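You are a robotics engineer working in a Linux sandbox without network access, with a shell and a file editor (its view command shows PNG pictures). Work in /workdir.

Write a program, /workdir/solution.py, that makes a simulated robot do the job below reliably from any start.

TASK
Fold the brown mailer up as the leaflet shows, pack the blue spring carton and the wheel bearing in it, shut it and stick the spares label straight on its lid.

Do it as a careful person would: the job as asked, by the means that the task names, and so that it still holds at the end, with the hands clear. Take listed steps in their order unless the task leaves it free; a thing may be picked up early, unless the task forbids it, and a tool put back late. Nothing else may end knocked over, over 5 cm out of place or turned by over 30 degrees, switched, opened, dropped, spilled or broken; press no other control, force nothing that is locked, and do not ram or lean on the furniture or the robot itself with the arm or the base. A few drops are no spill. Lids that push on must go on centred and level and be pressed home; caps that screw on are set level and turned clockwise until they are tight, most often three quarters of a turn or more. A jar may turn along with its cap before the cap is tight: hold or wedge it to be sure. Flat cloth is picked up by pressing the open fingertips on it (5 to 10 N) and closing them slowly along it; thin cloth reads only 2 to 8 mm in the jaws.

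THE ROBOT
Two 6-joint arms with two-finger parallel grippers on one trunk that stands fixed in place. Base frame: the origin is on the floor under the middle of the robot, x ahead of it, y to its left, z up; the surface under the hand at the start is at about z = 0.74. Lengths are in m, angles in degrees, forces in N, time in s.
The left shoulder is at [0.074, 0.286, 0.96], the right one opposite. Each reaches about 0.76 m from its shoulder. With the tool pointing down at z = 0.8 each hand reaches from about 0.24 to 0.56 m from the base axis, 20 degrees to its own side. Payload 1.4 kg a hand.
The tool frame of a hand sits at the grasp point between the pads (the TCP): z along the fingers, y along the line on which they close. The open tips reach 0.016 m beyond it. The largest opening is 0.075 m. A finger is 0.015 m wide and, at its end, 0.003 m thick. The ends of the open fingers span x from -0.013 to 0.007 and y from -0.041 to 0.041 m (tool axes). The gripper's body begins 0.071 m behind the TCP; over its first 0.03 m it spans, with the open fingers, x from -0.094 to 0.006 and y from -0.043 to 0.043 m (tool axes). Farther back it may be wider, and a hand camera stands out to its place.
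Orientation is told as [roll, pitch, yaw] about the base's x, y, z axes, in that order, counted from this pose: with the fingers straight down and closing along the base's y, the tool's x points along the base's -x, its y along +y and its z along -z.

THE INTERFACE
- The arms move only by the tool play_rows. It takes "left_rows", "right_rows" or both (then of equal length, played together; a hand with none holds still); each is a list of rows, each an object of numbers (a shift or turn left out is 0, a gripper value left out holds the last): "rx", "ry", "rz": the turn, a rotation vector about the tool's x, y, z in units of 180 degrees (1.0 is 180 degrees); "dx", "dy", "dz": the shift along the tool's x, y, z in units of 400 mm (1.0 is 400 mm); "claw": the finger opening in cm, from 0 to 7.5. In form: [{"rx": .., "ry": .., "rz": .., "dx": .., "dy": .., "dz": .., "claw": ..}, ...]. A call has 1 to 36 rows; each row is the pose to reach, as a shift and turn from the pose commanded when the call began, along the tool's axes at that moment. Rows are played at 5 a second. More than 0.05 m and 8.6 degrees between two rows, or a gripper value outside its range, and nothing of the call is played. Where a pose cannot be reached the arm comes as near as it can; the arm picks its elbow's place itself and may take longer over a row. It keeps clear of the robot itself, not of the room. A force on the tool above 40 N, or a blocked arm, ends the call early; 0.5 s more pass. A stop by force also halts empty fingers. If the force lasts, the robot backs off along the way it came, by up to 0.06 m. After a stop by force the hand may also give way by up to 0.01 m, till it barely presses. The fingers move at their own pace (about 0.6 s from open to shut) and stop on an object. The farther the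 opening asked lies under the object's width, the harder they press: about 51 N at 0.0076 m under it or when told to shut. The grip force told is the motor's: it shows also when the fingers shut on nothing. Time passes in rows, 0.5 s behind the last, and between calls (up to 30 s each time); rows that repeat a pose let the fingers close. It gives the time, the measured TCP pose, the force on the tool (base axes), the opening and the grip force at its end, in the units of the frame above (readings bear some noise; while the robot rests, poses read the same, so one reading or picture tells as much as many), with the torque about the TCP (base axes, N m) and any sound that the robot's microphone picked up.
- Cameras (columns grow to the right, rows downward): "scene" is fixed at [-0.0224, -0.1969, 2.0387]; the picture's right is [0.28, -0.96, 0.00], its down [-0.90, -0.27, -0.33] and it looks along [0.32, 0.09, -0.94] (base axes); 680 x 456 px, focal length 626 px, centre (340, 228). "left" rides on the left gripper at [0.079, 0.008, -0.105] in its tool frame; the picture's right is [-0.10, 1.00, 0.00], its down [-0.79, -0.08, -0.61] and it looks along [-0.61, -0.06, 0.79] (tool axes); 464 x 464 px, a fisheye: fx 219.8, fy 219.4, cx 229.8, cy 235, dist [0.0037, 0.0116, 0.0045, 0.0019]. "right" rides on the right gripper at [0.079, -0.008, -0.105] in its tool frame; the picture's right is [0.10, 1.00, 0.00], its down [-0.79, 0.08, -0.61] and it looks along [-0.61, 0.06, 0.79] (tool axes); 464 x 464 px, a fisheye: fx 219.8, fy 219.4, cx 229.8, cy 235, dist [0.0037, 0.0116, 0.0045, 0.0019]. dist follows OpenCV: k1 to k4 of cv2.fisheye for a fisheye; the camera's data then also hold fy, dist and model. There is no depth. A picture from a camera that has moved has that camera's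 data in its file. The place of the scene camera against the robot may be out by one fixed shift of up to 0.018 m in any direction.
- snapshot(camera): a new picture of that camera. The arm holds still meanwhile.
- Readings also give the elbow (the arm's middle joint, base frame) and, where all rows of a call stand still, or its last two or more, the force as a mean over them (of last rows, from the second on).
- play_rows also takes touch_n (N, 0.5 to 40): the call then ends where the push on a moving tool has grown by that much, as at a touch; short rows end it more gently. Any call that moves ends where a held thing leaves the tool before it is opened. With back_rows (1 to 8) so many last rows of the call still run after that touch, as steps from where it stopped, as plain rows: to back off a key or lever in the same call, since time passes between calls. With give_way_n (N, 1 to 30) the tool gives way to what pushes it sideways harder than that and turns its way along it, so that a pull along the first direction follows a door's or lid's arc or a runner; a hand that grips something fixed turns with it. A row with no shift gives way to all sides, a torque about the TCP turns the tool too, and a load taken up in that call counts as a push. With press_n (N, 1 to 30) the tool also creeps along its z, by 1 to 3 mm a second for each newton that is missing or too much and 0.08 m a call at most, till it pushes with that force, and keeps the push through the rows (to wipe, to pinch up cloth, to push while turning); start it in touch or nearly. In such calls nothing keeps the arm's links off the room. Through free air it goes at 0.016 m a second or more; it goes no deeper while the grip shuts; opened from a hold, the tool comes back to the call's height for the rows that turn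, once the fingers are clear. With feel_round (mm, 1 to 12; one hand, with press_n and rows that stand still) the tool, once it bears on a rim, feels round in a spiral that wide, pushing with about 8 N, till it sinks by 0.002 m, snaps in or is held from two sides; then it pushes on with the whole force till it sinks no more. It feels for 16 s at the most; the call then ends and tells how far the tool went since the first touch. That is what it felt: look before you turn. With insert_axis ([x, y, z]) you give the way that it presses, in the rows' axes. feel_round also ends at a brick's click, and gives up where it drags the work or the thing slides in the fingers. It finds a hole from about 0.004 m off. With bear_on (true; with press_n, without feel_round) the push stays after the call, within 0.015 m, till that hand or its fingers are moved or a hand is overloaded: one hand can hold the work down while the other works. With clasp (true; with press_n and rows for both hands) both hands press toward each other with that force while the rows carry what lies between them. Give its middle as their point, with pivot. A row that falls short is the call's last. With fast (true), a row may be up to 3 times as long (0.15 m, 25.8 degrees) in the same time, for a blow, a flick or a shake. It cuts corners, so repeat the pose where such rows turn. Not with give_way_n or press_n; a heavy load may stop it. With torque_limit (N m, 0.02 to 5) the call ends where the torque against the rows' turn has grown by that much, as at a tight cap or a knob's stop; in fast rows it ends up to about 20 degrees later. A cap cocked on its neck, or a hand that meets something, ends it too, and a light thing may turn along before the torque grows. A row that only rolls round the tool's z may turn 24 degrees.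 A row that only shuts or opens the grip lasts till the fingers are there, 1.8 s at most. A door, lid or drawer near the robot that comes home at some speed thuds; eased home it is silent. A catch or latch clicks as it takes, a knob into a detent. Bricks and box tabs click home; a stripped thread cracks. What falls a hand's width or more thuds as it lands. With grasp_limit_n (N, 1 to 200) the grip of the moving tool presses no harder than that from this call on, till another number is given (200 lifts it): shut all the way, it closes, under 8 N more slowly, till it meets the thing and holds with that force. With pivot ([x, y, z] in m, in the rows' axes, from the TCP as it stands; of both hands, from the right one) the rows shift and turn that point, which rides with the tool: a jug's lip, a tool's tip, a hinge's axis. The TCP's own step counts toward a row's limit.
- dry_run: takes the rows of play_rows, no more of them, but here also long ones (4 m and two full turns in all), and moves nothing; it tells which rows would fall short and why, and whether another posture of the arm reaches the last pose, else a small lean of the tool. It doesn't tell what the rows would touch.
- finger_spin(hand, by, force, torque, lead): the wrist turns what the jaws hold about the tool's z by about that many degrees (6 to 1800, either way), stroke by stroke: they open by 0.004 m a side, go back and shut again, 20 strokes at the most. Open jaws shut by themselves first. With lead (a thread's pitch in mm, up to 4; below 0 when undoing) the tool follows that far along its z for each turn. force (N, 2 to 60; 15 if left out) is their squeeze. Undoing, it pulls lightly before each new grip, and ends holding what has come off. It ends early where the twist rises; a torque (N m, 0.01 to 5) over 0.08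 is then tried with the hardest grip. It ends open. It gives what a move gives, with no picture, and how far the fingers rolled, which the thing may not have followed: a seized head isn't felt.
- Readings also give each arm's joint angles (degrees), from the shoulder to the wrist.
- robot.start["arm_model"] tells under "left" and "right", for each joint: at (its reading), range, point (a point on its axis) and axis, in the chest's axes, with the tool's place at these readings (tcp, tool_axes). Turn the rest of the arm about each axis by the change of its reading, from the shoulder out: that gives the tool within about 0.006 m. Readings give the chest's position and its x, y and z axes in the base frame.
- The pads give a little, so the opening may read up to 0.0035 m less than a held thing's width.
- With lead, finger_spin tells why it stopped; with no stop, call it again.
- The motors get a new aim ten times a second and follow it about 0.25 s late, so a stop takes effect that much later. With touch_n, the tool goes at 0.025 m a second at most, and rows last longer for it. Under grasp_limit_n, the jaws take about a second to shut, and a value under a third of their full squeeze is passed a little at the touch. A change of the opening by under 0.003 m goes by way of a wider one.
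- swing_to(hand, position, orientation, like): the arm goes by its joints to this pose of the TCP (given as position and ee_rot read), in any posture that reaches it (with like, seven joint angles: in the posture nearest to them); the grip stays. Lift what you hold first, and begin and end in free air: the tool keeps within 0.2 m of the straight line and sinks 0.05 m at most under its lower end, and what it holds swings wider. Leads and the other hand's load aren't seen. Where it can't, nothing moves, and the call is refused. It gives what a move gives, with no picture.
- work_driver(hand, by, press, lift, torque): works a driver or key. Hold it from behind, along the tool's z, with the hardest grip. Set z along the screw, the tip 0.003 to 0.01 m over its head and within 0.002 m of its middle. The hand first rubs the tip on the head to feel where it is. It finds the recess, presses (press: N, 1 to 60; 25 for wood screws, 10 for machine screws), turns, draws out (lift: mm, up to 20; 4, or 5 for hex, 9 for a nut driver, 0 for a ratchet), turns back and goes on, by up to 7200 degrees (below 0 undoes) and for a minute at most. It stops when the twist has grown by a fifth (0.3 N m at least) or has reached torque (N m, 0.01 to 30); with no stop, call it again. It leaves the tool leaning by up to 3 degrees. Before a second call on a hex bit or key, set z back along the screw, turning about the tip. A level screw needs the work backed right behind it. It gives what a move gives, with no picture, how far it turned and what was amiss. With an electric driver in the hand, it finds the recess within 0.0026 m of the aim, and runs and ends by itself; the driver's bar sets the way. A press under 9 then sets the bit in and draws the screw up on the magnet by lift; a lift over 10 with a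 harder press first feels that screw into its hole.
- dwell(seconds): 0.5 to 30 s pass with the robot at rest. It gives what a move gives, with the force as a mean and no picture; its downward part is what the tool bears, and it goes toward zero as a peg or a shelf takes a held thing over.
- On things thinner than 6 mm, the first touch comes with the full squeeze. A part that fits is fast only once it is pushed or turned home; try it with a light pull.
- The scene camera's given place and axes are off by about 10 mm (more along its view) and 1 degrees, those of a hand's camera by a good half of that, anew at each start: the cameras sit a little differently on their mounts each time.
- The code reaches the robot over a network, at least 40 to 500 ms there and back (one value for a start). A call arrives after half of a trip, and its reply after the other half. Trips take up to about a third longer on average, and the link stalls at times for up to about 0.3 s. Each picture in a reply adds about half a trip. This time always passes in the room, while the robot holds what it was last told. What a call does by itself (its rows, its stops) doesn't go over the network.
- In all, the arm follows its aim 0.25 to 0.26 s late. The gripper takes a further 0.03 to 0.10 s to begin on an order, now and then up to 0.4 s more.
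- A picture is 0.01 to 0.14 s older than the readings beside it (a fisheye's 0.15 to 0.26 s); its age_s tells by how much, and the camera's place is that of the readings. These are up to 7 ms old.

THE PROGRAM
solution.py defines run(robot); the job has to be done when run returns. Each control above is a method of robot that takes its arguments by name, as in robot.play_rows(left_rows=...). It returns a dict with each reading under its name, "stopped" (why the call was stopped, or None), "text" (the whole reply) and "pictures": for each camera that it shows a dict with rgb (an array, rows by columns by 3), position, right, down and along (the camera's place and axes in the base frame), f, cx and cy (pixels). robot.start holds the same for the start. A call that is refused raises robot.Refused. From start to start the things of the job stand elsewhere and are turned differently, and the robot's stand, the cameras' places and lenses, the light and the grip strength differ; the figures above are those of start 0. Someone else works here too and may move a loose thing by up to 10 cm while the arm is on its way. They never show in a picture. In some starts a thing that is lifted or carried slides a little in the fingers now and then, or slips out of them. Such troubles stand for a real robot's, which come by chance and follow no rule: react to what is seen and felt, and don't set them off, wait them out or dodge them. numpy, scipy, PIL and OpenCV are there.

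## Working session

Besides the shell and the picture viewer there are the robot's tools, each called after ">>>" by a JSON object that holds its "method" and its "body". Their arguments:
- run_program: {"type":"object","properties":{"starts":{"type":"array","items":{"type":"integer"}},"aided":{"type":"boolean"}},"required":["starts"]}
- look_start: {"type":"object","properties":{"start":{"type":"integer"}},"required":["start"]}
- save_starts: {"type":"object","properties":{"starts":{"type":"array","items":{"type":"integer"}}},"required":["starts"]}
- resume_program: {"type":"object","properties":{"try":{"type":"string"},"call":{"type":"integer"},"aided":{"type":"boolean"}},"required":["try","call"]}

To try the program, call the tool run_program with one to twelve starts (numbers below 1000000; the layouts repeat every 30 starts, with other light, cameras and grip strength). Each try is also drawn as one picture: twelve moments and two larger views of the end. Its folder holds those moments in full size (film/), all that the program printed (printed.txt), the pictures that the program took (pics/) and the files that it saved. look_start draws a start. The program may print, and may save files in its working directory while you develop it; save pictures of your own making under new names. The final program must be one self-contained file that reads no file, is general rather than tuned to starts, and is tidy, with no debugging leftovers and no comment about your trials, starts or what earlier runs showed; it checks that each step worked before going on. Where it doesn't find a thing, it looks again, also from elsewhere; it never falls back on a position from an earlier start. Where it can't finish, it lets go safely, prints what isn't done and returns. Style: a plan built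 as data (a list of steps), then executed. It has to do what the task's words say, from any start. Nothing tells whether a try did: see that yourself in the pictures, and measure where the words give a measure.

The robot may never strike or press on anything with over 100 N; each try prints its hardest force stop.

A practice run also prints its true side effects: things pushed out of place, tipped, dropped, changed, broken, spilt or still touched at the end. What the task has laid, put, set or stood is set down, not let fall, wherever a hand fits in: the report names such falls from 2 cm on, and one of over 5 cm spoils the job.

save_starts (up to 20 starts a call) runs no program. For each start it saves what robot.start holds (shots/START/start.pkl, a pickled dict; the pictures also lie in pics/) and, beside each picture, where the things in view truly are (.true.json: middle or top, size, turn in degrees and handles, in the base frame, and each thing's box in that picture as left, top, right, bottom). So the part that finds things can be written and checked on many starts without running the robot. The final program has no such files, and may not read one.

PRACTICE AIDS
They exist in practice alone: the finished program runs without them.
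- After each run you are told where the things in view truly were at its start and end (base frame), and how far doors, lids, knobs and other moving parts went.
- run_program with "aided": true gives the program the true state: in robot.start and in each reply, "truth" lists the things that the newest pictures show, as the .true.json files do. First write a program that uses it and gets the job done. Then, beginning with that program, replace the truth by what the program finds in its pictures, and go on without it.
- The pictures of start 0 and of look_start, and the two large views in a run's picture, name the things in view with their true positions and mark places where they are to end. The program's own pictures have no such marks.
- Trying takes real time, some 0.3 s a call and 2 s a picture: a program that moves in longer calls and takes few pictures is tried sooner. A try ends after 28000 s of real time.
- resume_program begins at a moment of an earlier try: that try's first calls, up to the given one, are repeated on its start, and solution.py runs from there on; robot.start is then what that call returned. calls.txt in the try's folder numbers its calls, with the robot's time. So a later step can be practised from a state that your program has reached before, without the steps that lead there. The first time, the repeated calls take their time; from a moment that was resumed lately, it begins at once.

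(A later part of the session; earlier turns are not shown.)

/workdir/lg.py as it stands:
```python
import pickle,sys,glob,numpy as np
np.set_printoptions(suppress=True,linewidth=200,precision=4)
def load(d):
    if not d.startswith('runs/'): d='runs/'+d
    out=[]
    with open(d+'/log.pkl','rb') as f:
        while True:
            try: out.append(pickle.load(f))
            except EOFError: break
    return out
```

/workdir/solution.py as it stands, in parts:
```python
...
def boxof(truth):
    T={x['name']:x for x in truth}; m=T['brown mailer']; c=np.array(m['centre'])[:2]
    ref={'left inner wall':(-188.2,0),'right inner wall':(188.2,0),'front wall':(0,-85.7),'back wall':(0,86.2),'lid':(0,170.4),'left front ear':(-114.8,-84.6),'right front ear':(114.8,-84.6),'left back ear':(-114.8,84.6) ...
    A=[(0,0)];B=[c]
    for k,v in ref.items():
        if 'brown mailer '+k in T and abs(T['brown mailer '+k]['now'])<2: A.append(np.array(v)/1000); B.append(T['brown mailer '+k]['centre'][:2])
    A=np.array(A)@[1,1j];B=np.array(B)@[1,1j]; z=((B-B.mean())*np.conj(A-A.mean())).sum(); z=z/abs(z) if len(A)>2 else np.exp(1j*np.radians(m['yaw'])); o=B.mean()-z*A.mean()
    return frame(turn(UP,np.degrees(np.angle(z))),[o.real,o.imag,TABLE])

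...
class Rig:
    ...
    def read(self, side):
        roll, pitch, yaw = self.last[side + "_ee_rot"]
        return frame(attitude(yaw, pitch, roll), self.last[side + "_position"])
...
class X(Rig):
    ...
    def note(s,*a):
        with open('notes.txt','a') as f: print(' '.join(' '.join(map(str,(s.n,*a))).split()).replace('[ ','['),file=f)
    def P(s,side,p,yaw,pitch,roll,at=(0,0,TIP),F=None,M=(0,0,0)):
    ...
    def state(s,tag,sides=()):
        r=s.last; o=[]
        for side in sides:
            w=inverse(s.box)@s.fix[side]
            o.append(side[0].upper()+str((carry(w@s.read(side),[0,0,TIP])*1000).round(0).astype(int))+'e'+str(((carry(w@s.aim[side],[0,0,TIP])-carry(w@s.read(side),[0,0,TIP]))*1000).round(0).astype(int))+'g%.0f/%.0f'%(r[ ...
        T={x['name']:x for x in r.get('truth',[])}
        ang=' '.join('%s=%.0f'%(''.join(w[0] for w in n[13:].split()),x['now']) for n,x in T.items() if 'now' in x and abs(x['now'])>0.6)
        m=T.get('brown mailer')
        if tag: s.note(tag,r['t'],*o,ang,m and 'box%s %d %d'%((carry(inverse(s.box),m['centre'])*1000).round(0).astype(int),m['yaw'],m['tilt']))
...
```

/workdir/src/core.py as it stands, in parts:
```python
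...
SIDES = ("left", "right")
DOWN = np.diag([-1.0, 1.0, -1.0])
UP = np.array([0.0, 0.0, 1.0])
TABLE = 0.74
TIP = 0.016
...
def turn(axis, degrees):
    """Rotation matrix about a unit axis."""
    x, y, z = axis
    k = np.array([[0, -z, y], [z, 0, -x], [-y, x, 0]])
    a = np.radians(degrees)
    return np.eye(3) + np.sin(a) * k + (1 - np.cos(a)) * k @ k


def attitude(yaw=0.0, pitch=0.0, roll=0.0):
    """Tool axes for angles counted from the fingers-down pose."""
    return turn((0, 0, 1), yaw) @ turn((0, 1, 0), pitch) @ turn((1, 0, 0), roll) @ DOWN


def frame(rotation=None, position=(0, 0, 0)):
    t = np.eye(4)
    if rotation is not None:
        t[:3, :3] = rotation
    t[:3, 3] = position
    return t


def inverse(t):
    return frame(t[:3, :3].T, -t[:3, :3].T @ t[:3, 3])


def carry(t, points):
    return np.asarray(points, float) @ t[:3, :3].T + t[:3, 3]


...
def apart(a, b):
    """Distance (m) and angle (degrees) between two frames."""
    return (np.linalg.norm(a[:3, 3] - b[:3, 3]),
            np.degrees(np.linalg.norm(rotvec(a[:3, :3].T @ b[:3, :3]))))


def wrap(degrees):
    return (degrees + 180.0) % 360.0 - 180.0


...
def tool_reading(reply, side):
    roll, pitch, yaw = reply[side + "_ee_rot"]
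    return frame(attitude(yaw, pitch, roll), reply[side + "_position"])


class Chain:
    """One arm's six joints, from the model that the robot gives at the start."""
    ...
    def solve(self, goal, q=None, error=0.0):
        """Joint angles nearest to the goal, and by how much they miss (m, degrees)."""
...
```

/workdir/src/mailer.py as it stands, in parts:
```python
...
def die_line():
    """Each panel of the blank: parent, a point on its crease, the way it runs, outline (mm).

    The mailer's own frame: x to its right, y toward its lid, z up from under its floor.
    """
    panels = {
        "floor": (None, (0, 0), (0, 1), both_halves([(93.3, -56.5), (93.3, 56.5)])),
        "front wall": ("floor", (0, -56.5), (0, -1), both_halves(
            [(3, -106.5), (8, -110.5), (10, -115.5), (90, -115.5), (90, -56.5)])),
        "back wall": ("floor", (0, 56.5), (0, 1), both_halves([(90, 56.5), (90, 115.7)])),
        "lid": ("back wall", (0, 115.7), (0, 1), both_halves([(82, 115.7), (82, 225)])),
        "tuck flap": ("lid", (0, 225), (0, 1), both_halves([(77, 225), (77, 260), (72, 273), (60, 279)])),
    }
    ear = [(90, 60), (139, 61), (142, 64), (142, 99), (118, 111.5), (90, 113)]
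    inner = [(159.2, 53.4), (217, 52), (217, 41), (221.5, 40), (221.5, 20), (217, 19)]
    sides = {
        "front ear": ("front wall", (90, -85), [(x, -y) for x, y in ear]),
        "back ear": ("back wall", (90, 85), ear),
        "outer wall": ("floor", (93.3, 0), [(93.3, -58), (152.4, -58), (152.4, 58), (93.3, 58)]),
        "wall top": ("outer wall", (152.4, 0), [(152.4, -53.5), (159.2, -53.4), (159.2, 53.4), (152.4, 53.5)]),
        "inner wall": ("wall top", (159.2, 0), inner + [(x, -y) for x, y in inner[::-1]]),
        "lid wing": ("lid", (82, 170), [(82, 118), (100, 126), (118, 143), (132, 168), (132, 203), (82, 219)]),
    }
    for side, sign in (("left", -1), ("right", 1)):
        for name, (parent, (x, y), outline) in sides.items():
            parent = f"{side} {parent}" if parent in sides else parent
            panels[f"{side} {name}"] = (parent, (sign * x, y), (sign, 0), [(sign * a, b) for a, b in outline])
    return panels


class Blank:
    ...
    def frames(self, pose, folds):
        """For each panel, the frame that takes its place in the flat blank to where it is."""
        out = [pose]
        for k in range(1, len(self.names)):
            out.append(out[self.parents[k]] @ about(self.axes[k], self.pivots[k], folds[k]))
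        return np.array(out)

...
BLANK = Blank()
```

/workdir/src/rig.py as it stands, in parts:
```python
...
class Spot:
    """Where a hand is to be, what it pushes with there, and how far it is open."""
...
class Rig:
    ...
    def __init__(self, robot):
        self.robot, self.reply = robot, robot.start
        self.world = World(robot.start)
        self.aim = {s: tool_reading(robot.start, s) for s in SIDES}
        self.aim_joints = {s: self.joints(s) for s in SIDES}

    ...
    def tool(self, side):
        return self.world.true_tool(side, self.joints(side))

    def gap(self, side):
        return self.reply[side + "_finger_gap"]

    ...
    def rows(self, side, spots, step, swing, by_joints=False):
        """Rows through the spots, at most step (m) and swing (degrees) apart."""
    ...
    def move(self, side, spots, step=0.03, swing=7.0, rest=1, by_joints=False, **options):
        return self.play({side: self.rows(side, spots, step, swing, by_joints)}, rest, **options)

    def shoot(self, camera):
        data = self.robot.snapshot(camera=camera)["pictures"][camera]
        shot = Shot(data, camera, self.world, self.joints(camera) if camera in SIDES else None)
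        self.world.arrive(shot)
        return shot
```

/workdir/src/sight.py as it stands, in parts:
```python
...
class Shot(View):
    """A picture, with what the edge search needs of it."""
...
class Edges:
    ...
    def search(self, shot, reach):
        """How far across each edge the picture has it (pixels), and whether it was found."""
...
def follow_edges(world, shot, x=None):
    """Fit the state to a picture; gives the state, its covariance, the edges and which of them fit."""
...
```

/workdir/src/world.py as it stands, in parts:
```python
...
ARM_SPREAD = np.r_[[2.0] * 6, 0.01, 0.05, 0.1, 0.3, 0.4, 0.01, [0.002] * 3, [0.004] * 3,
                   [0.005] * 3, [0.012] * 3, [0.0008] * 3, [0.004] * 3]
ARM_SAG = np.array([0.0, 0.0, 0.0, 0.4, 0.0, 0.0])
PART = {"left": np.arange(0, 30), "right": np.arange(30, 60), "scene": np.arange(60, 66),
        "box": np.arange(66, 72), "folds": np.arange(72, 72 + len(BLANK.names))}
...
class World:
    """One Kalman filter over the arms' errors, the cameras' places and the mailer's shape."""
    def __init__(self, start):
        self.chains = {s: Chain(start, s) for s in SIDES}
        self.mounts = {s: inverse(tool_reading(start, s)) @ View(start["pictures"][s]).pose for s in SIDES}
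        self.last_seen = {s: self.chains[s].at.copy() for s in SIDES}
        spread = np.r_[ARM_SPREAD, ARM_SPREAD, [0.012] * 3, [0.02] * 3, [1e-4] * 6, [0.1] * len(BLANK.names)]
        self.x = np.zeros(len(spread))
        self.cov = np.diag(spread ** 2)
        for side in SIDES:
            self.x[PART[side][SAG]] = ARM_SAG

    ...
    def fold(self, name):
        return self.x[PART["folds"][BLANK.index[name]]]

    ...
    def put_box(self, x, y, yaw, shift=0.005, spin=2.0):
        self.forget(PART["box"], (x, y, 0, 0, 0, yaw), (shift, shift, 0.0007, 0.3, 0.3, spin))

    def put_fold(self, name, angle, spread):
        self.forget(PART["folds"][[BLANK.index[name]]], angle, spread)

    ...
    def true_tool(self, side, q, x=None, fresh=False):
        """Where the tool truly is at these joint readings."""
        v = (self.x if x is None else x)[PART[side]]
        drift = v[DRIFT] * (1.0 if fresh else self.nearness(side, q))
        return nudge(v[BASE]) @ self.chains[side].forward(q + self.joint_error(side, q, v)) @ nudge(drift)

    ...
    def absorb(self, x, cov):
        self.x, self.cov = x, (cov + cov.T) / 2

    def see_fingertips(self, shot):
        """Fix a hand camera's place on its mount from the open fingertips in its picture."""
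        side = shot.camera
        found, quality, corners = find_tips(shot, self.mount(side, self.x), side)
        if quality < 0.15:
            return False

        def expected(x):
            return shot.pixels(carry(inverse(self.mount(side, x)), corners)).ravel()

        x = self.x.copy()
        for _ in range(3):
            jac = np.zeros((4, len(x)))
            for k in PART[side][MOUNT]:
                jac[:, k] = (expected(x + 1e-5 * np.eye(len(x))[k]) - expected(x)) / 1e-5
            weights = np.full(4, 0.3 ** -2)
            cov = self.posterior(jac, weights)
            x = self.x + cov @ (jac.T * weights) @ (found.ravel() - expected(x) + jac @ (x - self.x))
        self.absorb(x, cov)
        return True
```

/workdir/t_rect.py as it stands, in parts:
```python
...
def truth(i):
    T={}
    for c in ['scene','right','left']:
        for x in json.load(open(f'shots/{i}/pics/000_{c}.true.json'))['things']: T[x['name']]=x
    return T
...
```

```bash
cd /workdir && sed -i 's/\[0.005\] \* 3, \[0.012\] \* 3, \[0.0008\]/[0.004] * 3, [0.008] * 3, [0.0008]/; s/quality < 0.15/quality < 0.1/' src/world.py
cat > src/lab.py <<'E'


import os, pickle, re
START = int(re.search(r'start(\d+)', os.getcwd()).group(1)) if re.search(r'start(\d+)', os.getcwd()) else 0
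L, R = SIDES
SIGN = {L: -1, R: 1}
OTHER = {L: R, R: L}
TOE = (0.005, 0, TIP)
def cs(a): return np.cos(np.radians(a)), np.sin(np.radians(a))
def posture(yaw, pitch, tilt):
    return turn(UP, 90 + yaw) @ turn((1, 0, 0), tilt) @ turn((0, 1, 0), pitch) @ DOWN
class Spy:
    def __init__(s, robot, lab): s.r, s.lab, s.start, s.Refused = robot, lab, robot.start, robot.Refused
    def __getattr__(s, name):
        def call(**kw):
            r = getattr(s.r, name)(**kw); s.lab.n += 1
            s.lab.log(name, r)
            if 'truth' in r: s.lab.truth = {t['name']: t for t in r['truth']}
            return r
        return call
class Lab(Rig):
    def __init__(s, robot, resume=None):
        s.n = 0; s.truth = {}; s.feed = True
        if resume:
            d = pickle.load(open('/workdir/runs/%s/ck_%s.pkl' % resume, 'rb'))
            s.world = World(d['start']); s.world.__dict__.update({k: d[k] for k in ('x', 'cov', 'last_seen')})
            s.aim, s.aim_joints, s.n, s.reply, s.first = d['aim'], d['aim_joints'], d['n'], d['reply'], d['start']
            s.truth = {t['name']: t for t in s.reply.get('truth', [])}
        else:
            super().__init__(robot); s.first = robot.start
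            s.truth = {t['name']: t for t in robot.start.get('truth', [])}
            for k in SIDES: s.world.see_fingertips(Shot(robot.start['pictures'][k], k, s.world))
            s.take_truth(True)
        s.robot = Spy(robot, s); s.log('start', s.first)
    def check(s, name):
        w = s.world
        pickle.dump(dict(start=s.first, x=w.x, cov=w.cov, last_seen=w.last_seen, aim=s.aim, aim_joints=s.aim_joints, n=s.n, reply=s.reply), open('ck_%s.pkl' % name, 'wb'))
        s.note('CHECK', name)
    def log(s, what, r):
        d = dict(r); d.update(what=what, n=s.n, x=s.world.x.copy(), cov=s.world.cov.astype('f4') if what == 'snapshot' else None, last_seen=dict(s.world.last_seen), aim=dict(s.aim))
        with open('log.pkl', 'ab') as f: pickle.dump(d, f)
    def note(s, *a):
        with open('notes.txt', 'a') as f: print(' '.join(' '.join(map(str, (s.n, *a))).split()).replace('[ ', '['), file=f)
    def ang(s, name):
        t = s.truth.get('brown mailer ' + name)
        return t['now'] if t else s.world.fold(name)
    def true_box(s):
        m = s.truth.get('brown mailer')
        if not m: return None
        A, B = [0j], [complex(*m['centre'][:2])]
        P = BLANK.frames(np.eye(4), np.array([0] + [s.ang(n) for n in BLANK.names[1:]]))
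        for n, p in (('front wall', (0, -56.5)), ('back wall', (0, 56.5)), ('left outer wall', (-93.3, 0)), ('right outer wall', (93.3, 0))):
            t = s.truth.get('brown mailer ' + n)
            if t: A.append(complex(*p) / 1000); B.append(complex(*t['pivot'][:2]))
        A, B = np.array(A), np.array(B); z = ((B - B.mean()) * np.conj(A - A.mean())).sum() + 0.008 * np.exp(1j * np.radians(m['yaw'])); z /= abs(z); o = B.mean() - z * A.mean()
        return o.real, o.imag, np.degrees(np.angle(z))
    def take_truth(s, force=False):
        w = s.world; b = s.true_box()
        for n in BLANK.names[1:]:
            if 'brown mailer ' + n in s.truth: w.put_fold(n, s.ang(n), 0.3)
        if b and (force or np.hypot(*(w.x[PART['box']][:2] - b[:2])) > 0.002 or abs(wrap(w.x[PART['box']][5] - b[2])) > 1): w.put_box(*b, 0.001, 0.4)
    def missed(s, side, miss):
        if miss[0] > 0.002 or miss[1] > 1.5: s.note('MISS', side, '%.0f %.0f' % (miss[0] * 1000, miss[1]))
    def play(s, paths, rest=1, tag=None, **kw):
        ok = super().play(paths, rest, **kw)
        for k in s.reply:
            if 'reach' in k or 'stopped ' in k: s.note('!!', k[:10], s.reply[k][:80])
        if s.feed: s.take_truth()
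        if tag: s.state(tag, list(paths))
        return ok
    def state(s, tag, sides=()):
        r, o, b = s.reply, [], inverse(s.world.box())
        for side in sides:
            o.append(side[0].upper() + str((carry(b @ s.tool(side), TOE) * 1000).round(0).astype(int)) + 'g%.0f/%.0f' % (r[side + '_finger_gap'] * 1000, r[side + '_gripper_force'])
                     + 'F' + str((b[:3, :3] @ r.get(side + '_mean force', r[side + '_contact_force'])).round(0).astype(int)))
        seen = s.__dict__.setdefault('told', {})
        for n in BLANK.names[1:]:
            a = s.ang(n)
            if abs(a - seen.get(n, 0)) > 1.4: o.append('%s=%.0f' % (''.join(w[0] for w in n.split()), a)); seen[n] = a
        t = s.true_box()
        if t and (np.abs(np.subtract(t, seen.get('box', (0, 0, 0))) * (1000, 1000, 1.5)) > 2).any(): o.append('box %.0f %.0f %.0f' % (t[0] * 1000, t[1] * 1000, t[2])); seen['box'] = t
        if s.truth.get('brown mailer', {}).get('tilt', 0) > 1: o.append('tilt%d' % s.truth['brown mailer']['tilt'])
        for k in r:
            if 'sound' in k or 'heard' in k: o.append(str(r[k])[:60])
        s.note(tag, *o)
    def look(s, side):
        sh = s.shoot(side); w = s.world
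        if s.feed: s.take_truth()
        before = w.x.copy(); x, cov, e, ok = follow_edges(w, sh)
        if ok.sum() > 25: w.absorb(x, cov)
        if side in SIDES:
            d = [(inverse(w.box(v)) @ w.true_tool(side, sh.joints, v, True))[:3, 3] for v in (before, x)]
            s.note('look', side[0], ok.sum(), len(ok), ((d[1] - d[0]) * 1000).round(0).astype(int))
        return sh
    def at(s, p, yaw, pitch, tilt=0, point=TOE, force=(0, 0, 0), claw=None, base=None):
        box = s.world.box() if base is None else base; Rm = posture(yaw, pitch, tilt)
        return Spot(box @ frame(Rm, np.array(p) / 1000 - Rm @ point), point, box[:3, :3] @ force, None if claw is None else claw / 1000)
    def slow(s, side, spots, step=0.005, swing=2.5, **kw): return s.move(side, spots, step, swing, **kw)
    def both(s, a, b, step=0.03, swing=7, **kw): return s.play({L: s.rows(L, a, step, swing), R: s.rows(R, b, step, swing)}, **kw)
    def up(s, side, dz, claw=None):
        return Spot(frame(None, dz / 1000 * UP) @ s.tool(side), claw=None if claw is None else claw / 1000)
    def slide(s, goal, press=5):
        w = s.world; b0 = w.box(); pivot = carry(b0, (0, 0.015, 0))
        for _ in range(6):
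            b0 = w.box(); d, a = apart(b0, goal)
            if d < 0.008 and a < 2.5: break
            spin = wrap(np.degrees(np.arctan2(goal[1, 0], goal[0, 0])) - w.x[PART['box']][5]); share = min(1, 50 / max(abs(spin), 1))
            c0 = carry(b0, (0, 0.015, 0)); c1 = c0 + share * (carry(goal, (0, 0.015, 0)) - c0)
            def spot(side, t, z, f):
                p = c0 + t * (c1 - c0) + turn(UP, spin * share * (t - .5)) @ np.array([0, -SIGN[side] * 0.1, 0]); p[2] = TABLE + z
                Rm = attitude(70 * SIGN[side], -27, 0)
                return Spot(frame(Rm, p - Rm @ TOE), TOE, (0, 0, -f), 0.0)
            s.both(*[[spot(k, 0, 0.06, 0), spot(k, 0, 0.015, 0)] for k in SIDES], rest=2)
            s.look(L); s.look(R)
            s.both(*[[spot(k, 0, 0.003, press)] for k in SIDES], step=0.005, swing=2.5, tag='slide press')
            s.both(*[[spot(k, t, 0.003, press) for t in np.linspace(0, 1, 9)[1:]] for k in SIDES], step=0.01, tag='slid')
            s.both(*[[spot(k, 1, 0.003, 0), spot(k, 1, 0.05, 0)] for k in SIDES], step=0.02, tag='slide up')
    def pinch(s, side, inner, yaw, pitch, outer, rolls, press=20, squeeze=14, tag='', look=True, z0=3):
        def sp(dz, roll, g, f=0, claw=None): return s.at((*inner, z0 + dz), yaw, pitch, outer * roll, (0.004, -outer * g / 2000, TIP), (0, 0, -f), claw)
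        if look:
            s.move(side, [sp(60, -3, 74, claw=74), sp(12, -3, 74)], rest=2, tag=tag + ' over'); s.look(side)
        s.slow(side, [sp(0, -3, 74, claw=74), sp(0, -3, 74, press)], tag=tag + ' down')
        s.move(side, [sp(0, -3, 70, press, 0)], rest=4, grasp_limit_n=squeeze, tag=tag + ' shut')
        for roll in rolls: s.slow(side, [sp(0, roll, s.gap(side) * 1000, press)], tag=tag + ' roll%d' % roll)
        return sp
E
cat > mk.sh <<'E'
cat src/core.py src/tips.py src/mailer.py src/world.py src/sight.py src/rig.py src/lab.py src/$1.py > solution.py; python -c "import ast;ast.parse(open('solution.py').read())"
E
cat > src/x5.py <<'E'
def run(robot):
    x=Lab(robot); V=START//30; w=x.world
    x.slide(frame(turn(UP,-90),[0.375,0.0,TABLE]))
    x.check('placed')
    # back wall
    hold=lambda z,f=0:x.at((35,-15,z),0,-35,0,TOE,(0,0,-f),74)
    x.both([x.at((-98,80,70),-90,-20,0,claw=74)],[x.up(R,30),x.at((150,-15,90),0,-30,0,claw=74)],tag='ready')
    sp=x.pinch(L,(-98,43),-90,-20,1,(10,25,40,52) if V==0 else (10,25,40,50,58),tag='back')
    x.look(R); x.look('scene')
    x.slow(L,[sp(0,35,74,8,74),sp(0,28,74,0)],step=.01,swing=5,tag='open')
    x.move(L,[x.at((-170,50,40),-90,-25,25,(0.004,-0.037,TIP)),x.at((-190,60,110),-60,-20,0,claw=0)],tag='out')
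    x.move(R,[hold(60),hold(14)],rest=2); x.look(R)
    x.slow(R,[hold(3),hold(3,18)],tag='hold'); x.check('lifted')
    def behind(th,X,r=115,d=5,pit=None):
        c,s=cs(th); return x.at((X,56.5+r*c+d*s,1.5+r*s-d*c),0,-5,-50,TOE,claw=0)
    t0=x.ang('back wall')
    x.move(L,[behind(t0-12,-175)],rest=2,tag='beside'); x.look(L)
    x.move(L,[behind(t0-12,-100)],step=.015,tag='behind')
    x.move(L,[behind(t,-100) for t in np.arange(t0,91,8)],step=.015,tag='90')
    for th in (105,112,119,126):
        x.move(L,[behind(th-8,-100),behind(th,-100)],step=.015,tag=str(th))
        if th==112: x.look('scene')
        x.move(L,[behind(th-20,-100),behind(th-40,-100)],step=.02,tag='rel')
        if x.ang('back wall')>84: break
    x.move(L,[behind(th-40,-180)],rest=2); x.look(L)
    x.reply=x.robot.dwell(seconds=5); x.state('dwell')
    x.move(R,[hold(3),hold(60),x.at((150,-40,110),30,-30,0)],step=.02,rest=2,tag='free'); x.look(R)
    x.move(L,[x.at((-200,-40,140),-30,-20,0,claw=74),x.at((-35,-80,80),-90,-20,0)]); x.check('back')
    # front wall
    sp=x.pinch(L,(-35,-45),-90,-20,-1,(12,24),tag='front')
    for k in range(4):
        x.slow(L,[sp(0,12,74,8,74),sp(0,0,74,20)],step=.015,swing=6,tag='level')
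        x.move(L,[sp(0,0,50,20,0)],rest=4,grasp_limit_n=12,tag='shut')
        for _ in range(3): x.slow(L,[sp(0,0,x.gap(L)*1000,20)],step=.01,tag='follow')
        if x.gap(L)<0.025: break
        for roll in (12,22): x.slow(L,[sp(0,roll,x.gap(L)*1000,20)],step=.01,swing=4,tag='roll%d'%roll)
    x.look(L)
    for roll in (10,17):
        x.slow(L,[sp(0,roll,x.gap(L)*1000,20)],step=.01,swing=4,tag='over%d'%roll)
    x.slow(L,[sp(0,0,x.gap(L)*1000,5),x.at((-35,-56,8),-90,-20,0,claw=35),x.at((-35,-56,90),-90,-20,0)],step=.015,swing=6,rest=2,tag='off')
    x.look(L); x.look(R); x.look('scene'); x.check('front')
E
sh mk.sh x5
```

```text
(no output)
```

>>> {"method": "run_program", "body": {"starts": [7,47], "aided": true}}

```text
start 7: the program ran to its end; ended at 175 s after 89 calls; force stops 1, the hardest at 40 N; side effects: none; picture: runs/008_start7/film.png
truly, at the start (base frame, m): brown mailer middle [0.351, -0.006, 0.741], turned -97.0 degrees; blue spring carton middle [0.571, 0.159, 0.749], turned 171.0 degrees; brown mailer inside top [0.355, -0.006, 0.743], turned -97.0 degrees; wheel bearing middle [0.435, 0.274, 0.748], turned -52.0 degrees; spares label middle [0.488, -0.368, 0.815], turned -75.0 degrees; brown mailer right outer wall middle [0.336, -0.128, 0.741], turned to -0.0 degrees (shut 90.0, open 0.0); brown mailer left inner wall middle [0.374, 0.181, 0.741], turned to 0.0 degrees (shut 90.0, open 0.0); brown mailer right wall top middle [0.332, -0.161, 0.741], turned to 0.0 degrees (shut 90.0, open 0.0); brown mailer left wall top middle [0.37, 0.149, 0.741], turned to 0.0 degrees (shut 90.0, open 0.0); brown mailer right front ear middle [0.253, -0.11, 0.741], turned to -0.0 degrees (shut 90.0, open 0.0); brown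 mailer right inner wall middle [0.328, -0.193, 0.741], turned to 0.0 degrees (shut 90.0, open 0.0); brown mailer left outer wall middle [0.366, 0.116, 0.741], turned to -0.0 degrees (shut 90.0, open 0.0); brown mailer left front ear middle [0.281, 0.118, 0.741], turned to -0.0 degrees (shut 90.0, open 0.0); brown mailer right back ear middle [0.421, -0.13, 0.741], turned to 0.0 degrees (shut 90.0, open 0.0); brown mailer left back ear middle [0.449, 0.098, 0.741], turned to 0.0 degrees (shut 90.0, open 0.0); brown mailer front wall middle [0.266, 0.004, 0.741], turned to 0.0 degrees (shut 90.0, open 0.0)
truly, at the end (base frame, m): brown mailer middle [0.362, -0.001, 0.742], turned -94.0 degrees; blue spring carton middle [0.628, 0.106, 0.749], turned -165.0 degrees; brown mailer inside top [0.366, -0.001, 0.743], turned -94.0 degrees; wheel bearing middle [0.435, 0.274, 0.748], turned -52.0 degrees; spares label middle [0.488, -0.368, 0.815], turned -75.0 degrees; brown mailer front wall middle [0.276, 0.005, 0.742], turned to 0.1 degrees (shut 90.0, open 0.0); brown mailer left front ear middle [0.285, 0.119, 0.742], turned to 0.2 degrees (shut 90.0, open 0.0); brown mailer right wall top middle [0.352, -0.156, 0.742], turned to 0.0 degrees (shut 90.0, open 0.0); brown mailer right inner wall middle [0.349, -0.189, 0.742], turned to -0.0 degrees (shut 90.0, open 0.0); brown mailer right front ear middle [0.27, -0.11, 0.742], turned to 0.3 degrees (shut 90.0, open 0.0); brown mailer right outer wall middle [0.354, -0.124, 0.742], turned to 0.1 degrees (shut 90.0, open 0.0); brown mailer left outer wall middle [0.37, 0.122, 0.742], turned to 0.3 degrees (shut 90.0, open 0.0); brown mailer left wall top middle [0.372, 0.155, 0.742], turned to 0.0 degrees (shut 90.0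, open 0.0); brown mailer right back ear middle [0.439, -0.121, 0.742], turned to 0.1 degrees (shut 90.0, open 0.0); brown mailer back wall middle [0.448, -0.006, 0.742], turned to -0.1 degrees (shut 90.0, open 0.0); brown mailer left inner wall middle [0.374, 0.187, 0.742], turned to -0.0 degrees (shut 90.0, open 0.0)
truly, parts that move: brown mailer right outer wall turns from 90 (shut) to 0 (open) degrees: -0 at the start, -0 to 0.1 on the way, 0.1 at the end; brown mailer left inner wall turns from 90 (shut) to 0 (open) degrees: 0 at the start, 0 to 0 on the way, -0 at the end; brown mailer right wall top turns from 90 (shut) to 0 (open) degrees: 0 at the start, 0 to 0.1 on the way, 0 at the end; brown mailer left wall top turns from 90 (shut) to 0 (open) degrees: 0 at the start, 0 to 0.1 on the way, 0 at the end; brown mailer right front ear turns from 90 (shut) to 0 (open) degrees: -0 at the start, -0 to 0.3 on the way, 0.3 at the end; brown mailer right inner wall turns from 90 (shut) to 0 (open) degrees: 0 at the start, 0 to 0 on the way, -0 at the end; brown mailer left outer wall turns from 90 (shut) to 0 (open) degrees: -0 at the start, -0 to 0.4 on the way, 0.3 at the end; brown mailer left front ear turns from 90 (shut) to 0 (open) degrees: -0 at the start, -0 to 0.2 on the way, 0.2 at the end

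start 47: the program ran to its end; ended at 207 s after 90 calls; force stops 2, the hardest at 43 N; side effects: none; picture: runs/008_start47/film.png
truly, at the start (base frame, m): brown mailer middle [0.394, -0.019, 0.741], turned -112.0 degrees; blue spring carton middle [0.547, 0.258, 0.749], turned 174.0 degrees; brown mailer inside top [0.398, -0.021, 0.743], turned -112.0 degrees; wheel bearing middle [0.384, 0.38, 0.748], turned 13.0 degrees; spares label middle [0.322, -0.323, 0.815], turned -96.0 degrees; brown mailer left front ear middle [0.358, 0.119, 0.741], turned to -0.0 degrees (shut 90.0, open 0.0); brown mailer front wall middle [0.314, 0.013, 0.741], turned to 0.0 degrees (shut 90.0, open 0.0); brown mailer left outer wall middle [0.44, 0.095, 0.741], turned to -0.0 degrees (shut 90.0, open 0.0); brown mailer right front ear middle [0.272, -0.094, 0.741], turned to -0.0 degrees (shut 90.0, open 0.0); brown mailer left wall top middle [0.452, 0.125, 0.741], turned to 0.0 degrees (shut 90.0, open 0.0); brown mailer left inner wall middle [0.464, 0.155, 0.741], turned to 0.0 degrees (shut 90.0, open 0.0); brown mailer right outer wall middle [0.348, -0.133, 0.741], turned to -0.0 degrees (shut 90.0, open 0.0); brown mailer right wall top middle [0.336, -0.164, 0.741], turned to 0.0 degrees (shut 90.0, open 0.0); brown mailer right inner wall middle [0.324, -0.194, 0.741], turned to 0.0 degrees (shut 90.0, open 0.0); brown mailer left back ear middle [0.515, 0.056, 0.741], turned to 0.0 degrees (shut 90.0, open 0.0); brown mailer right back ear middle [0.43, -0.157, 0.741], turned to 0.0 degrees (shut 90.0, open 0.0)
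truly, at the end (base frame, m): brown mailer middle [0.405, -0.004, 0.742], turned -101.0 degrees; blue spring carton middle [0.547, 0.258, 0.749], turned 174.0 degrees; brown mailer inside top [0.409, -0.005, 0.743], turned -101.0 degrees; wheel bearing middle [0.384, 0.38, 0.748], turned 13.0 degrees; spares label middle [0.322, -0.323, 0.815], turned -96.0 degrees; brown mailer front wall middle [0.321, 0.012, 0.742], turned to 0.0 degrees (shut 90.0, open 0.0); brown mailer left front ear middle [0.343, 0.124, 0.742], turned to 0.2 degrees (shut 90.0, open 0.0); brown mailer left outer wall middle [0.428, 0.117, 0.742], turned to 0.1 degrees (shut 90.0, open 0.0); brown mailer right outer wall middle [0.382, -0.125, 0.742], turned to 0.3 degrees (shut 90.0, open 0.0); brown mailer right front ear middle [0.301, -0.101, 0.742], turned to 0.4 degrees (shut 90.0, open 0.0); brown mailer right wall top middle [0.376, -0.157, 0.742], turned to 0.0 degrees (shut 90.0, open 0.0); brown mailer left wall top middle [0.434, 0.149, 0.742], turned to 0.6 degrees (shut 90.0, open 0.0); brown mailer right inner wall middle [0.37, -0.189, 0.742], turned to -0.0 degrees (shut 90.0, open 0.0); brown mailer back wall middle [0.49, -0.02, 0.742], turned to -0.0 degrees (shut 90.0, open 0.0); brown mailer left inner wall middle [0.44, 0.181, 0.742], turned to -0.0 degrees (shut 90.0, open 0.0); brown mailer left back ear middle [0.51, 0.093, 0.743], turned to 3.4 degrees (shut 90.0, open 0.0)
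truly, parts that move: brown mailer left front ear turns from 90 (shut) to 0 (open) degrees: -0 at the start, -0 to 0.2 on the way, 0.2 at the end; brown mailer front wall turns from 90 (shut) to 0 (open) degrees: 0 at the start, -0.3 to 0.2 on the way, 0 at the end; brown mailer left outer wall turns from 90 (shut) to 0 (open) degrees: -0 at the start, -0 to 0.2 on the way, 0.1 at the end; brown mailer right front ear turns from 90 (shut) to 0 (open) degrees: -0 at the start, -0 to 0.4 on the way, 0.4 at the end; brown mailer left wall top turns from 90 (shut) to 0 (open) degrees: 0 at the start, 0 to 0.8 on the way, 0.6 at the end; brown mailer left inner wall turns from 90 (shut) to 0 (open) degrees: 0 at the start, 0 to 0 on the way, -0 at the end; brown mailer right outer wall turns from 90 (shut) to 0 (open) degrees: -0 at the start, -0 to 0.3 on the way, 0.3 at the end; brown mailer right wall top turns from 90 (shut) to 0 (open) degrees: 0 at the start, 0 to 0.1 on the way, 0 at the end
```

```bash
cd /workdir; head -48 runs/008_start7/notes.txt | cut -c1-120; grep -n "front \(over\|down\|shut\|roll\)" runs/008_start7/notes.txt; grep  "back \|front \|!!\|MISS" runs/008_start47/notes.txt | head -24| cut -c1-120
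```

```text
2 look l 194 265 [-4 3 -2]
3 look r 185 267 [2 2 -1]
4 slide press L[-108 4 3]g0/44F[-1 -1 7] R[107 15 4]g0/44F[1 -2 8] box 351 -6 -97
5 slid L[-109 5 2]g0/45F[0 -2 7] R[108 18 3]g0/44F[3 -6 14]
6 slide up L[-107 14 48]g0/45F[0 0 -2] R[90 50 46]g0/44F[0 0 0] box 354 -6 -97
8 look l 198 262 [0 0 0]
9 look r 187 267 [1 1 0]
10 slide press L[-103 1 2]g0/45F[-1 0 6] R[107 15 3]g0/44F[2 0 8]
11 slid L[-106 2 2]g0/45F[0 -2 7] R[108 18 3]g0/44F[4 -6 14]
12 slide up L[-106 15 47]g0/45F[0 0 0] R[90 47 47]g0/44F[0 1 -1] box 357 -4 -96
14 look l 198 262 [1 0 0]
15 look r 192 267 [0 0 0]
16 slide press L[-104 2 3]g0/44F[-1 -1 7] R[107 14 4]g0/45F[2 -2 8]
17 slid L[-106 3 3]g0/44F[0 -2 8] R[108 16 3]g0/44F[3 -6 14]
18 slide up L[-104 11 47]g0/45F[0 0 0] R[90 42 48]g0/44F[0 0 -4] box 360 -3 -96
20 look l 200 261 [0 0 0]
21 look r 205 265 [0 0 0]
22 slide press L[-102 3 2]g0/45F[-3 -3 8] R[105 14 4]g0/44F[1 1 9]
23 slid L[-104 4 2]g0/44F[0 -2 6] R[107 16 3]g0/45F[4 -8 13]
24 slide up L[-102 10 48]g0/44F[1 0 -1] R[93 41 48]g0/45F[1 0 0] box 363 -2 -95
26 look l 201 260 [1 0 0]
27 look r 210 266 [0 0 0]
28 slide press L[-103 3 2]g0/44F[-1 -2 8] R[107 11 3]g0/44F[2 -1 7]
29 slid L[-104 3 3]g0/44F[0 -2 6] R[109 13 3]g0/44F[3 -5 10]
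30 slide up L[-102 9 46]g0/45F[0 0 0] R[95 36 47]g0/45F[-1 0 0]
32 look l 202 260 [1 0 0]
33 look r 209 267 [0 0 0]
34 slide press L[-103 1 2]g0/44F[-2 -4 8] R[105 13 4]g0/45F[0 1 7]
35 slid L[-105 2 2]g0/45F[1 -2 6] R[107 15 3]g0/44F[4 -5 11]
36 slide up L[-102 10 46]g0/45F[0 0 0] R[97 37 46]g0/44F[-1 -1 0] box 367 -1 -95
36 CHECK placed
37 ready L[-99 79 71]g74/0F[1 -1 0] R[152 -15 90]g74/0F[-2 2 0]
38 back over L[-99 83 15]g74/0F[0 0 1]
39 look l 193 265 [3 -1 1]
40 back down L[-101 82 -1]g74/0F[1 -1 21]
41 back shut L[-101 80 -1]g68/11F[1 0 18]
42 back roll10 L[-101 68 4]g44/0F[2 1 18]
43 back roll25 L[-102 40 -1]g0/0F[0 0 18] box 371 -0 -95
44 !! stopped in the arm was blocked (hand on something outside); the commanded pose is now the m
44 back roll40 L[-97 50 9]g0/0F[0 0 1]
45 !! stopped in the arm was blocked (hand on something outside); the commanded pose is now the m
45 back roll52 L[-102 42 5]g0/0F[0 0 1] box 368 1 -94
46 look r 154 210 [-2 -2 1]
48 open L[-98 74 20]g74/0F[-1 -3 5] box 368 -1 -94
49 out L[-187 60 96]g38/0F[0 3 1] box 368 3 -94
51 look r 128 195 [1 0 -2]
52 !! right hand row 14 (row 14: the arm would meet the robot's body; short by 0.006 m and 1.0 de
52 hold R[38 -16 3]g74/0F[-2 1 9]
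67:72 front over L[-39 -91 8]g74/0F[0 0 1]
70:74 front down L[-42 -94 -1]g74/0F[-1 -1 21]
72:75 front shut L[-43 -92 -2]g62/12F[0 0 19]
74:76 front roll12 L[-36 -85 12]g64/0F[-1 -1 3]
75:77 front roll24 L[-39 -81 15]g60/0F[1 -1 25]
38 back over L[-98 81 16]g74/0F[0 -3 0]
40 back down L[-102 80 1]g74/0F[-2 -5 21]
41 back shut L[-102 80 1]g67/14F[-1 -1 20] box 388 1 -99
42 back roll10 L[-100 76 8]g66/10F[-1 2 21] bw=9 l=-11 lbe=18
43 back roll25 L[-103 57 8]g28/0F[1 -4 24] bw=0 lbe=4
44 !! stopped in the arm was blocked; the commanded pose is now the measured one
44 back roll40 L[-100 50 10]g0/14F[0 1 0] box 391 1 -99
45 !! stopped in the arm was blocked; the commanded pose is now the measured one
45 back roll50 L[-104 49 14]g0/14F[0 -1 2] box 386 4 -98
46 !! stopped in the arm was blocked; the commanded pose is now the measured one
46 back roll58 L[-112 39 15]g0/14F[-1 -1 2]
53 MISS left 52 4
54 !! left hand row 11 (row 11: the arm can't take that pose from this posture; short by 0.015 m
55 MISS left 40 3
56 !! stopped in the force on the tool passed its limit at 40 N (the readings are from after the
56 MISS left 41 3
56 MISS left 40 3
56 MISS left 38 3
56 MISS left 34 2
56 MISS left 30 2
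56 MISS left 24 2
56 MISS left 17 1
56 MISS left 3 1
56 MISS left 20 4
```

```bash
cd /workdir && python - <<'E'
from lg import *
exec(open('src/core.py').read())
for run,ns in (('008_start7',range(40,47)),('008_start47',range(41,47)),('008_start7',range(72,80))):
    L=load(run); ch=Chain(L[0],'left')
    for i,r in enumerate(L):
        if r['n'] in ns and r['what']=='play_rows':
            rd=tool_reading(r,'left'); aim=L[i+1]['aim']['left']; q=ch.solve(rd,np.array(r['left_joint angles'])[ch.keep])[0]
            print(r['n'],r['t'],'e',((aim-rd)[:3,3]*1000).round(0),'dq',(ch.solve(aim,q)[0]-q).round(1),'q',q.round(0),[k+': '+str(v)[:150] for k,v in r.items() if k.startswith('stopped ') or 'reach' in k])
E
python -c "
import cv2,numpy as np,glob
f=sorted(glob.glob('runs/008_start7/film/*'));print(f)
"
```

```text
40 66.3 e [-19.  21. -50.] dq [-0.2  5.4  2.7 -2.8  3.1 -1.2] q [ 25.  50.  84.  40.  70. -69.] []
41 68.0 e [-21.  21. -49.] dq [-0.   5.3  2.8 -2.7  3.3 -1.4] q [ 25.  50.  85.  40.  70. -69.] []
42 70.5 e [-42.  31. -48.] dq [-0.2  5.4  2.8  2.5  2.3 -0.5] q [ 28.  39. 105.  20.  74. -67.] []
43 73.8 e [-70.  44. -50.] dq [-0.3  4.7  3.5  8.7 -0.3  1.3] q [ 32.  32. 125.  -5.  81. -66.] []
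44 77.4 e [0. 0. 0.] dq [0. 0. 0. 0. 0. 0.] q [ 36.  33. 141. -41.  90. -67.] ['stopped in row 12 (left hand): the arm was blocked (hand on something outside); the commanded pose is now the measured one']
45 85.6 e [0. 0. 0.] dq [0. 0. 0. 0. 0. 0.] q [ 39.  41. 149. -64.  97. -71.] ['stopped in row 35 (left hand): the arm was blocked (hand on something outside); the commanded pose is now the measured one']
41 76.7 e [-13.  13. -58.] dq [-0.   6.2  2.3 -4.8  2.1 -1.7] q [ 24.  59.  66.  54.  71. -72.] []
42 79.3 e [-44.  26. -56.] dq [ 0.5  5.5  4.   0.1  2.7 -0.2] q [ 25.  48.  89.  32.  73. -72.] []
43 82.4 e [-63.  35. -57.] dq [0.1 6.1 2.7 6.4 0.7 0.5] q [ 28.  38. 111.   7.  78. -71.] []
44 86.6 e [0. 0. 0.] dq [0. 0. 0. 0. 0. 0.] q [ 31.  37. 130. -27.  84. -71.] ['stopped in row 14 (left hand): the arm was blocked; the commanded pose is now the measured one']
45 95.1 e [0. 0. 0.] dq [0. 0. 0. 0. 0. 0.] q [ 33.  42. 140. -53.  91. -73.] ['stopped in row 36 (left hand): the arm was blocked; the commanded pose is now the measured one']
46 103.7 e [0. 0. 0.] dq [0. 0. 0. 0. 0. 0.] q [ 35.  49. 145. -73.  96. -75.] ['stopped in row 36 (left hand): the arm was blocked; the commanded pose is now the measured one']
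72 146.1 e [ 8. -3.  5.] dq [ 0.7 -1.4  1.  -2.6  2.7  0.5] q [ 48.  26. 126.  14.  74. -44.] []
74 151.4 e [0. 0. 0.] dq [0. 0. 0. 0. 0. 0.] q [ 49.  27. 127.  12.  75. -44.] ["left hand out of reach, approached as far as the arm can: row 21 (row 21: the arm would meet the robot's body; short by 0.008 m and 2.0 degrees)"]
75 152.8 e [0. 0. 0.] dq [0. 0. 0. 0. 0. 0.] q [ 49.  27. 127.  12.  75. -44.] ["left hand out of reach, approached as far as the arm can: row 1 (row 1: the arm would meet the robot's body; short by 0.025 m and 4.0 degrees)"]
76 155.2 e [0. 0. 0.] dq [0. 0. 0. 0. 0. 0.] q [ 43.  33. 113.  29.  64. -49.] ['stopped in row 9 (left hand): the force on the tool passed its limit at 40 N (the readings are from after the stop); the commanded pose is now the measured one']
77 158.1 e [  1.  20. -41.] dq [-0.1  4.8  1.9 -4.7  5.5 -1.2] q [ 39.  43.  98.  47.  58. -52.] []
78 160.6 e [-40.  46. -31.] dq [-0.2  4.8  3.2  4.2  0.1  1.3] q [ 48.  28. 125.  15.  73. -44.] []
79 162.3 e [-34.  43. -30.] dq [-0.7  4.6  2.9  3.5  0.3  0.5] q [ 47.  30. 123.  16.  74. -45.] []
['runs/008_start7/film/00_0s.png', 'runs/008_start7/film/01_18s.png', 'runs/008_start7/film/02_31s.png', 'runs/008_start7/film/03_49s.png', 'runs/008_start7/film/04_60s.png', 'runs/008_start7/film/05_86s.png', 'runs/008_start7/film/06_93s.png', 'runs/008_start7/film/07_111s.png', 'runs/008_start7/film/08_117s.png', 'runs/008_start7/film/09_144s.png', 'runs/008_start7/film/10_162s.png', 'runs/008_start7/film/11_175s.png']
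```

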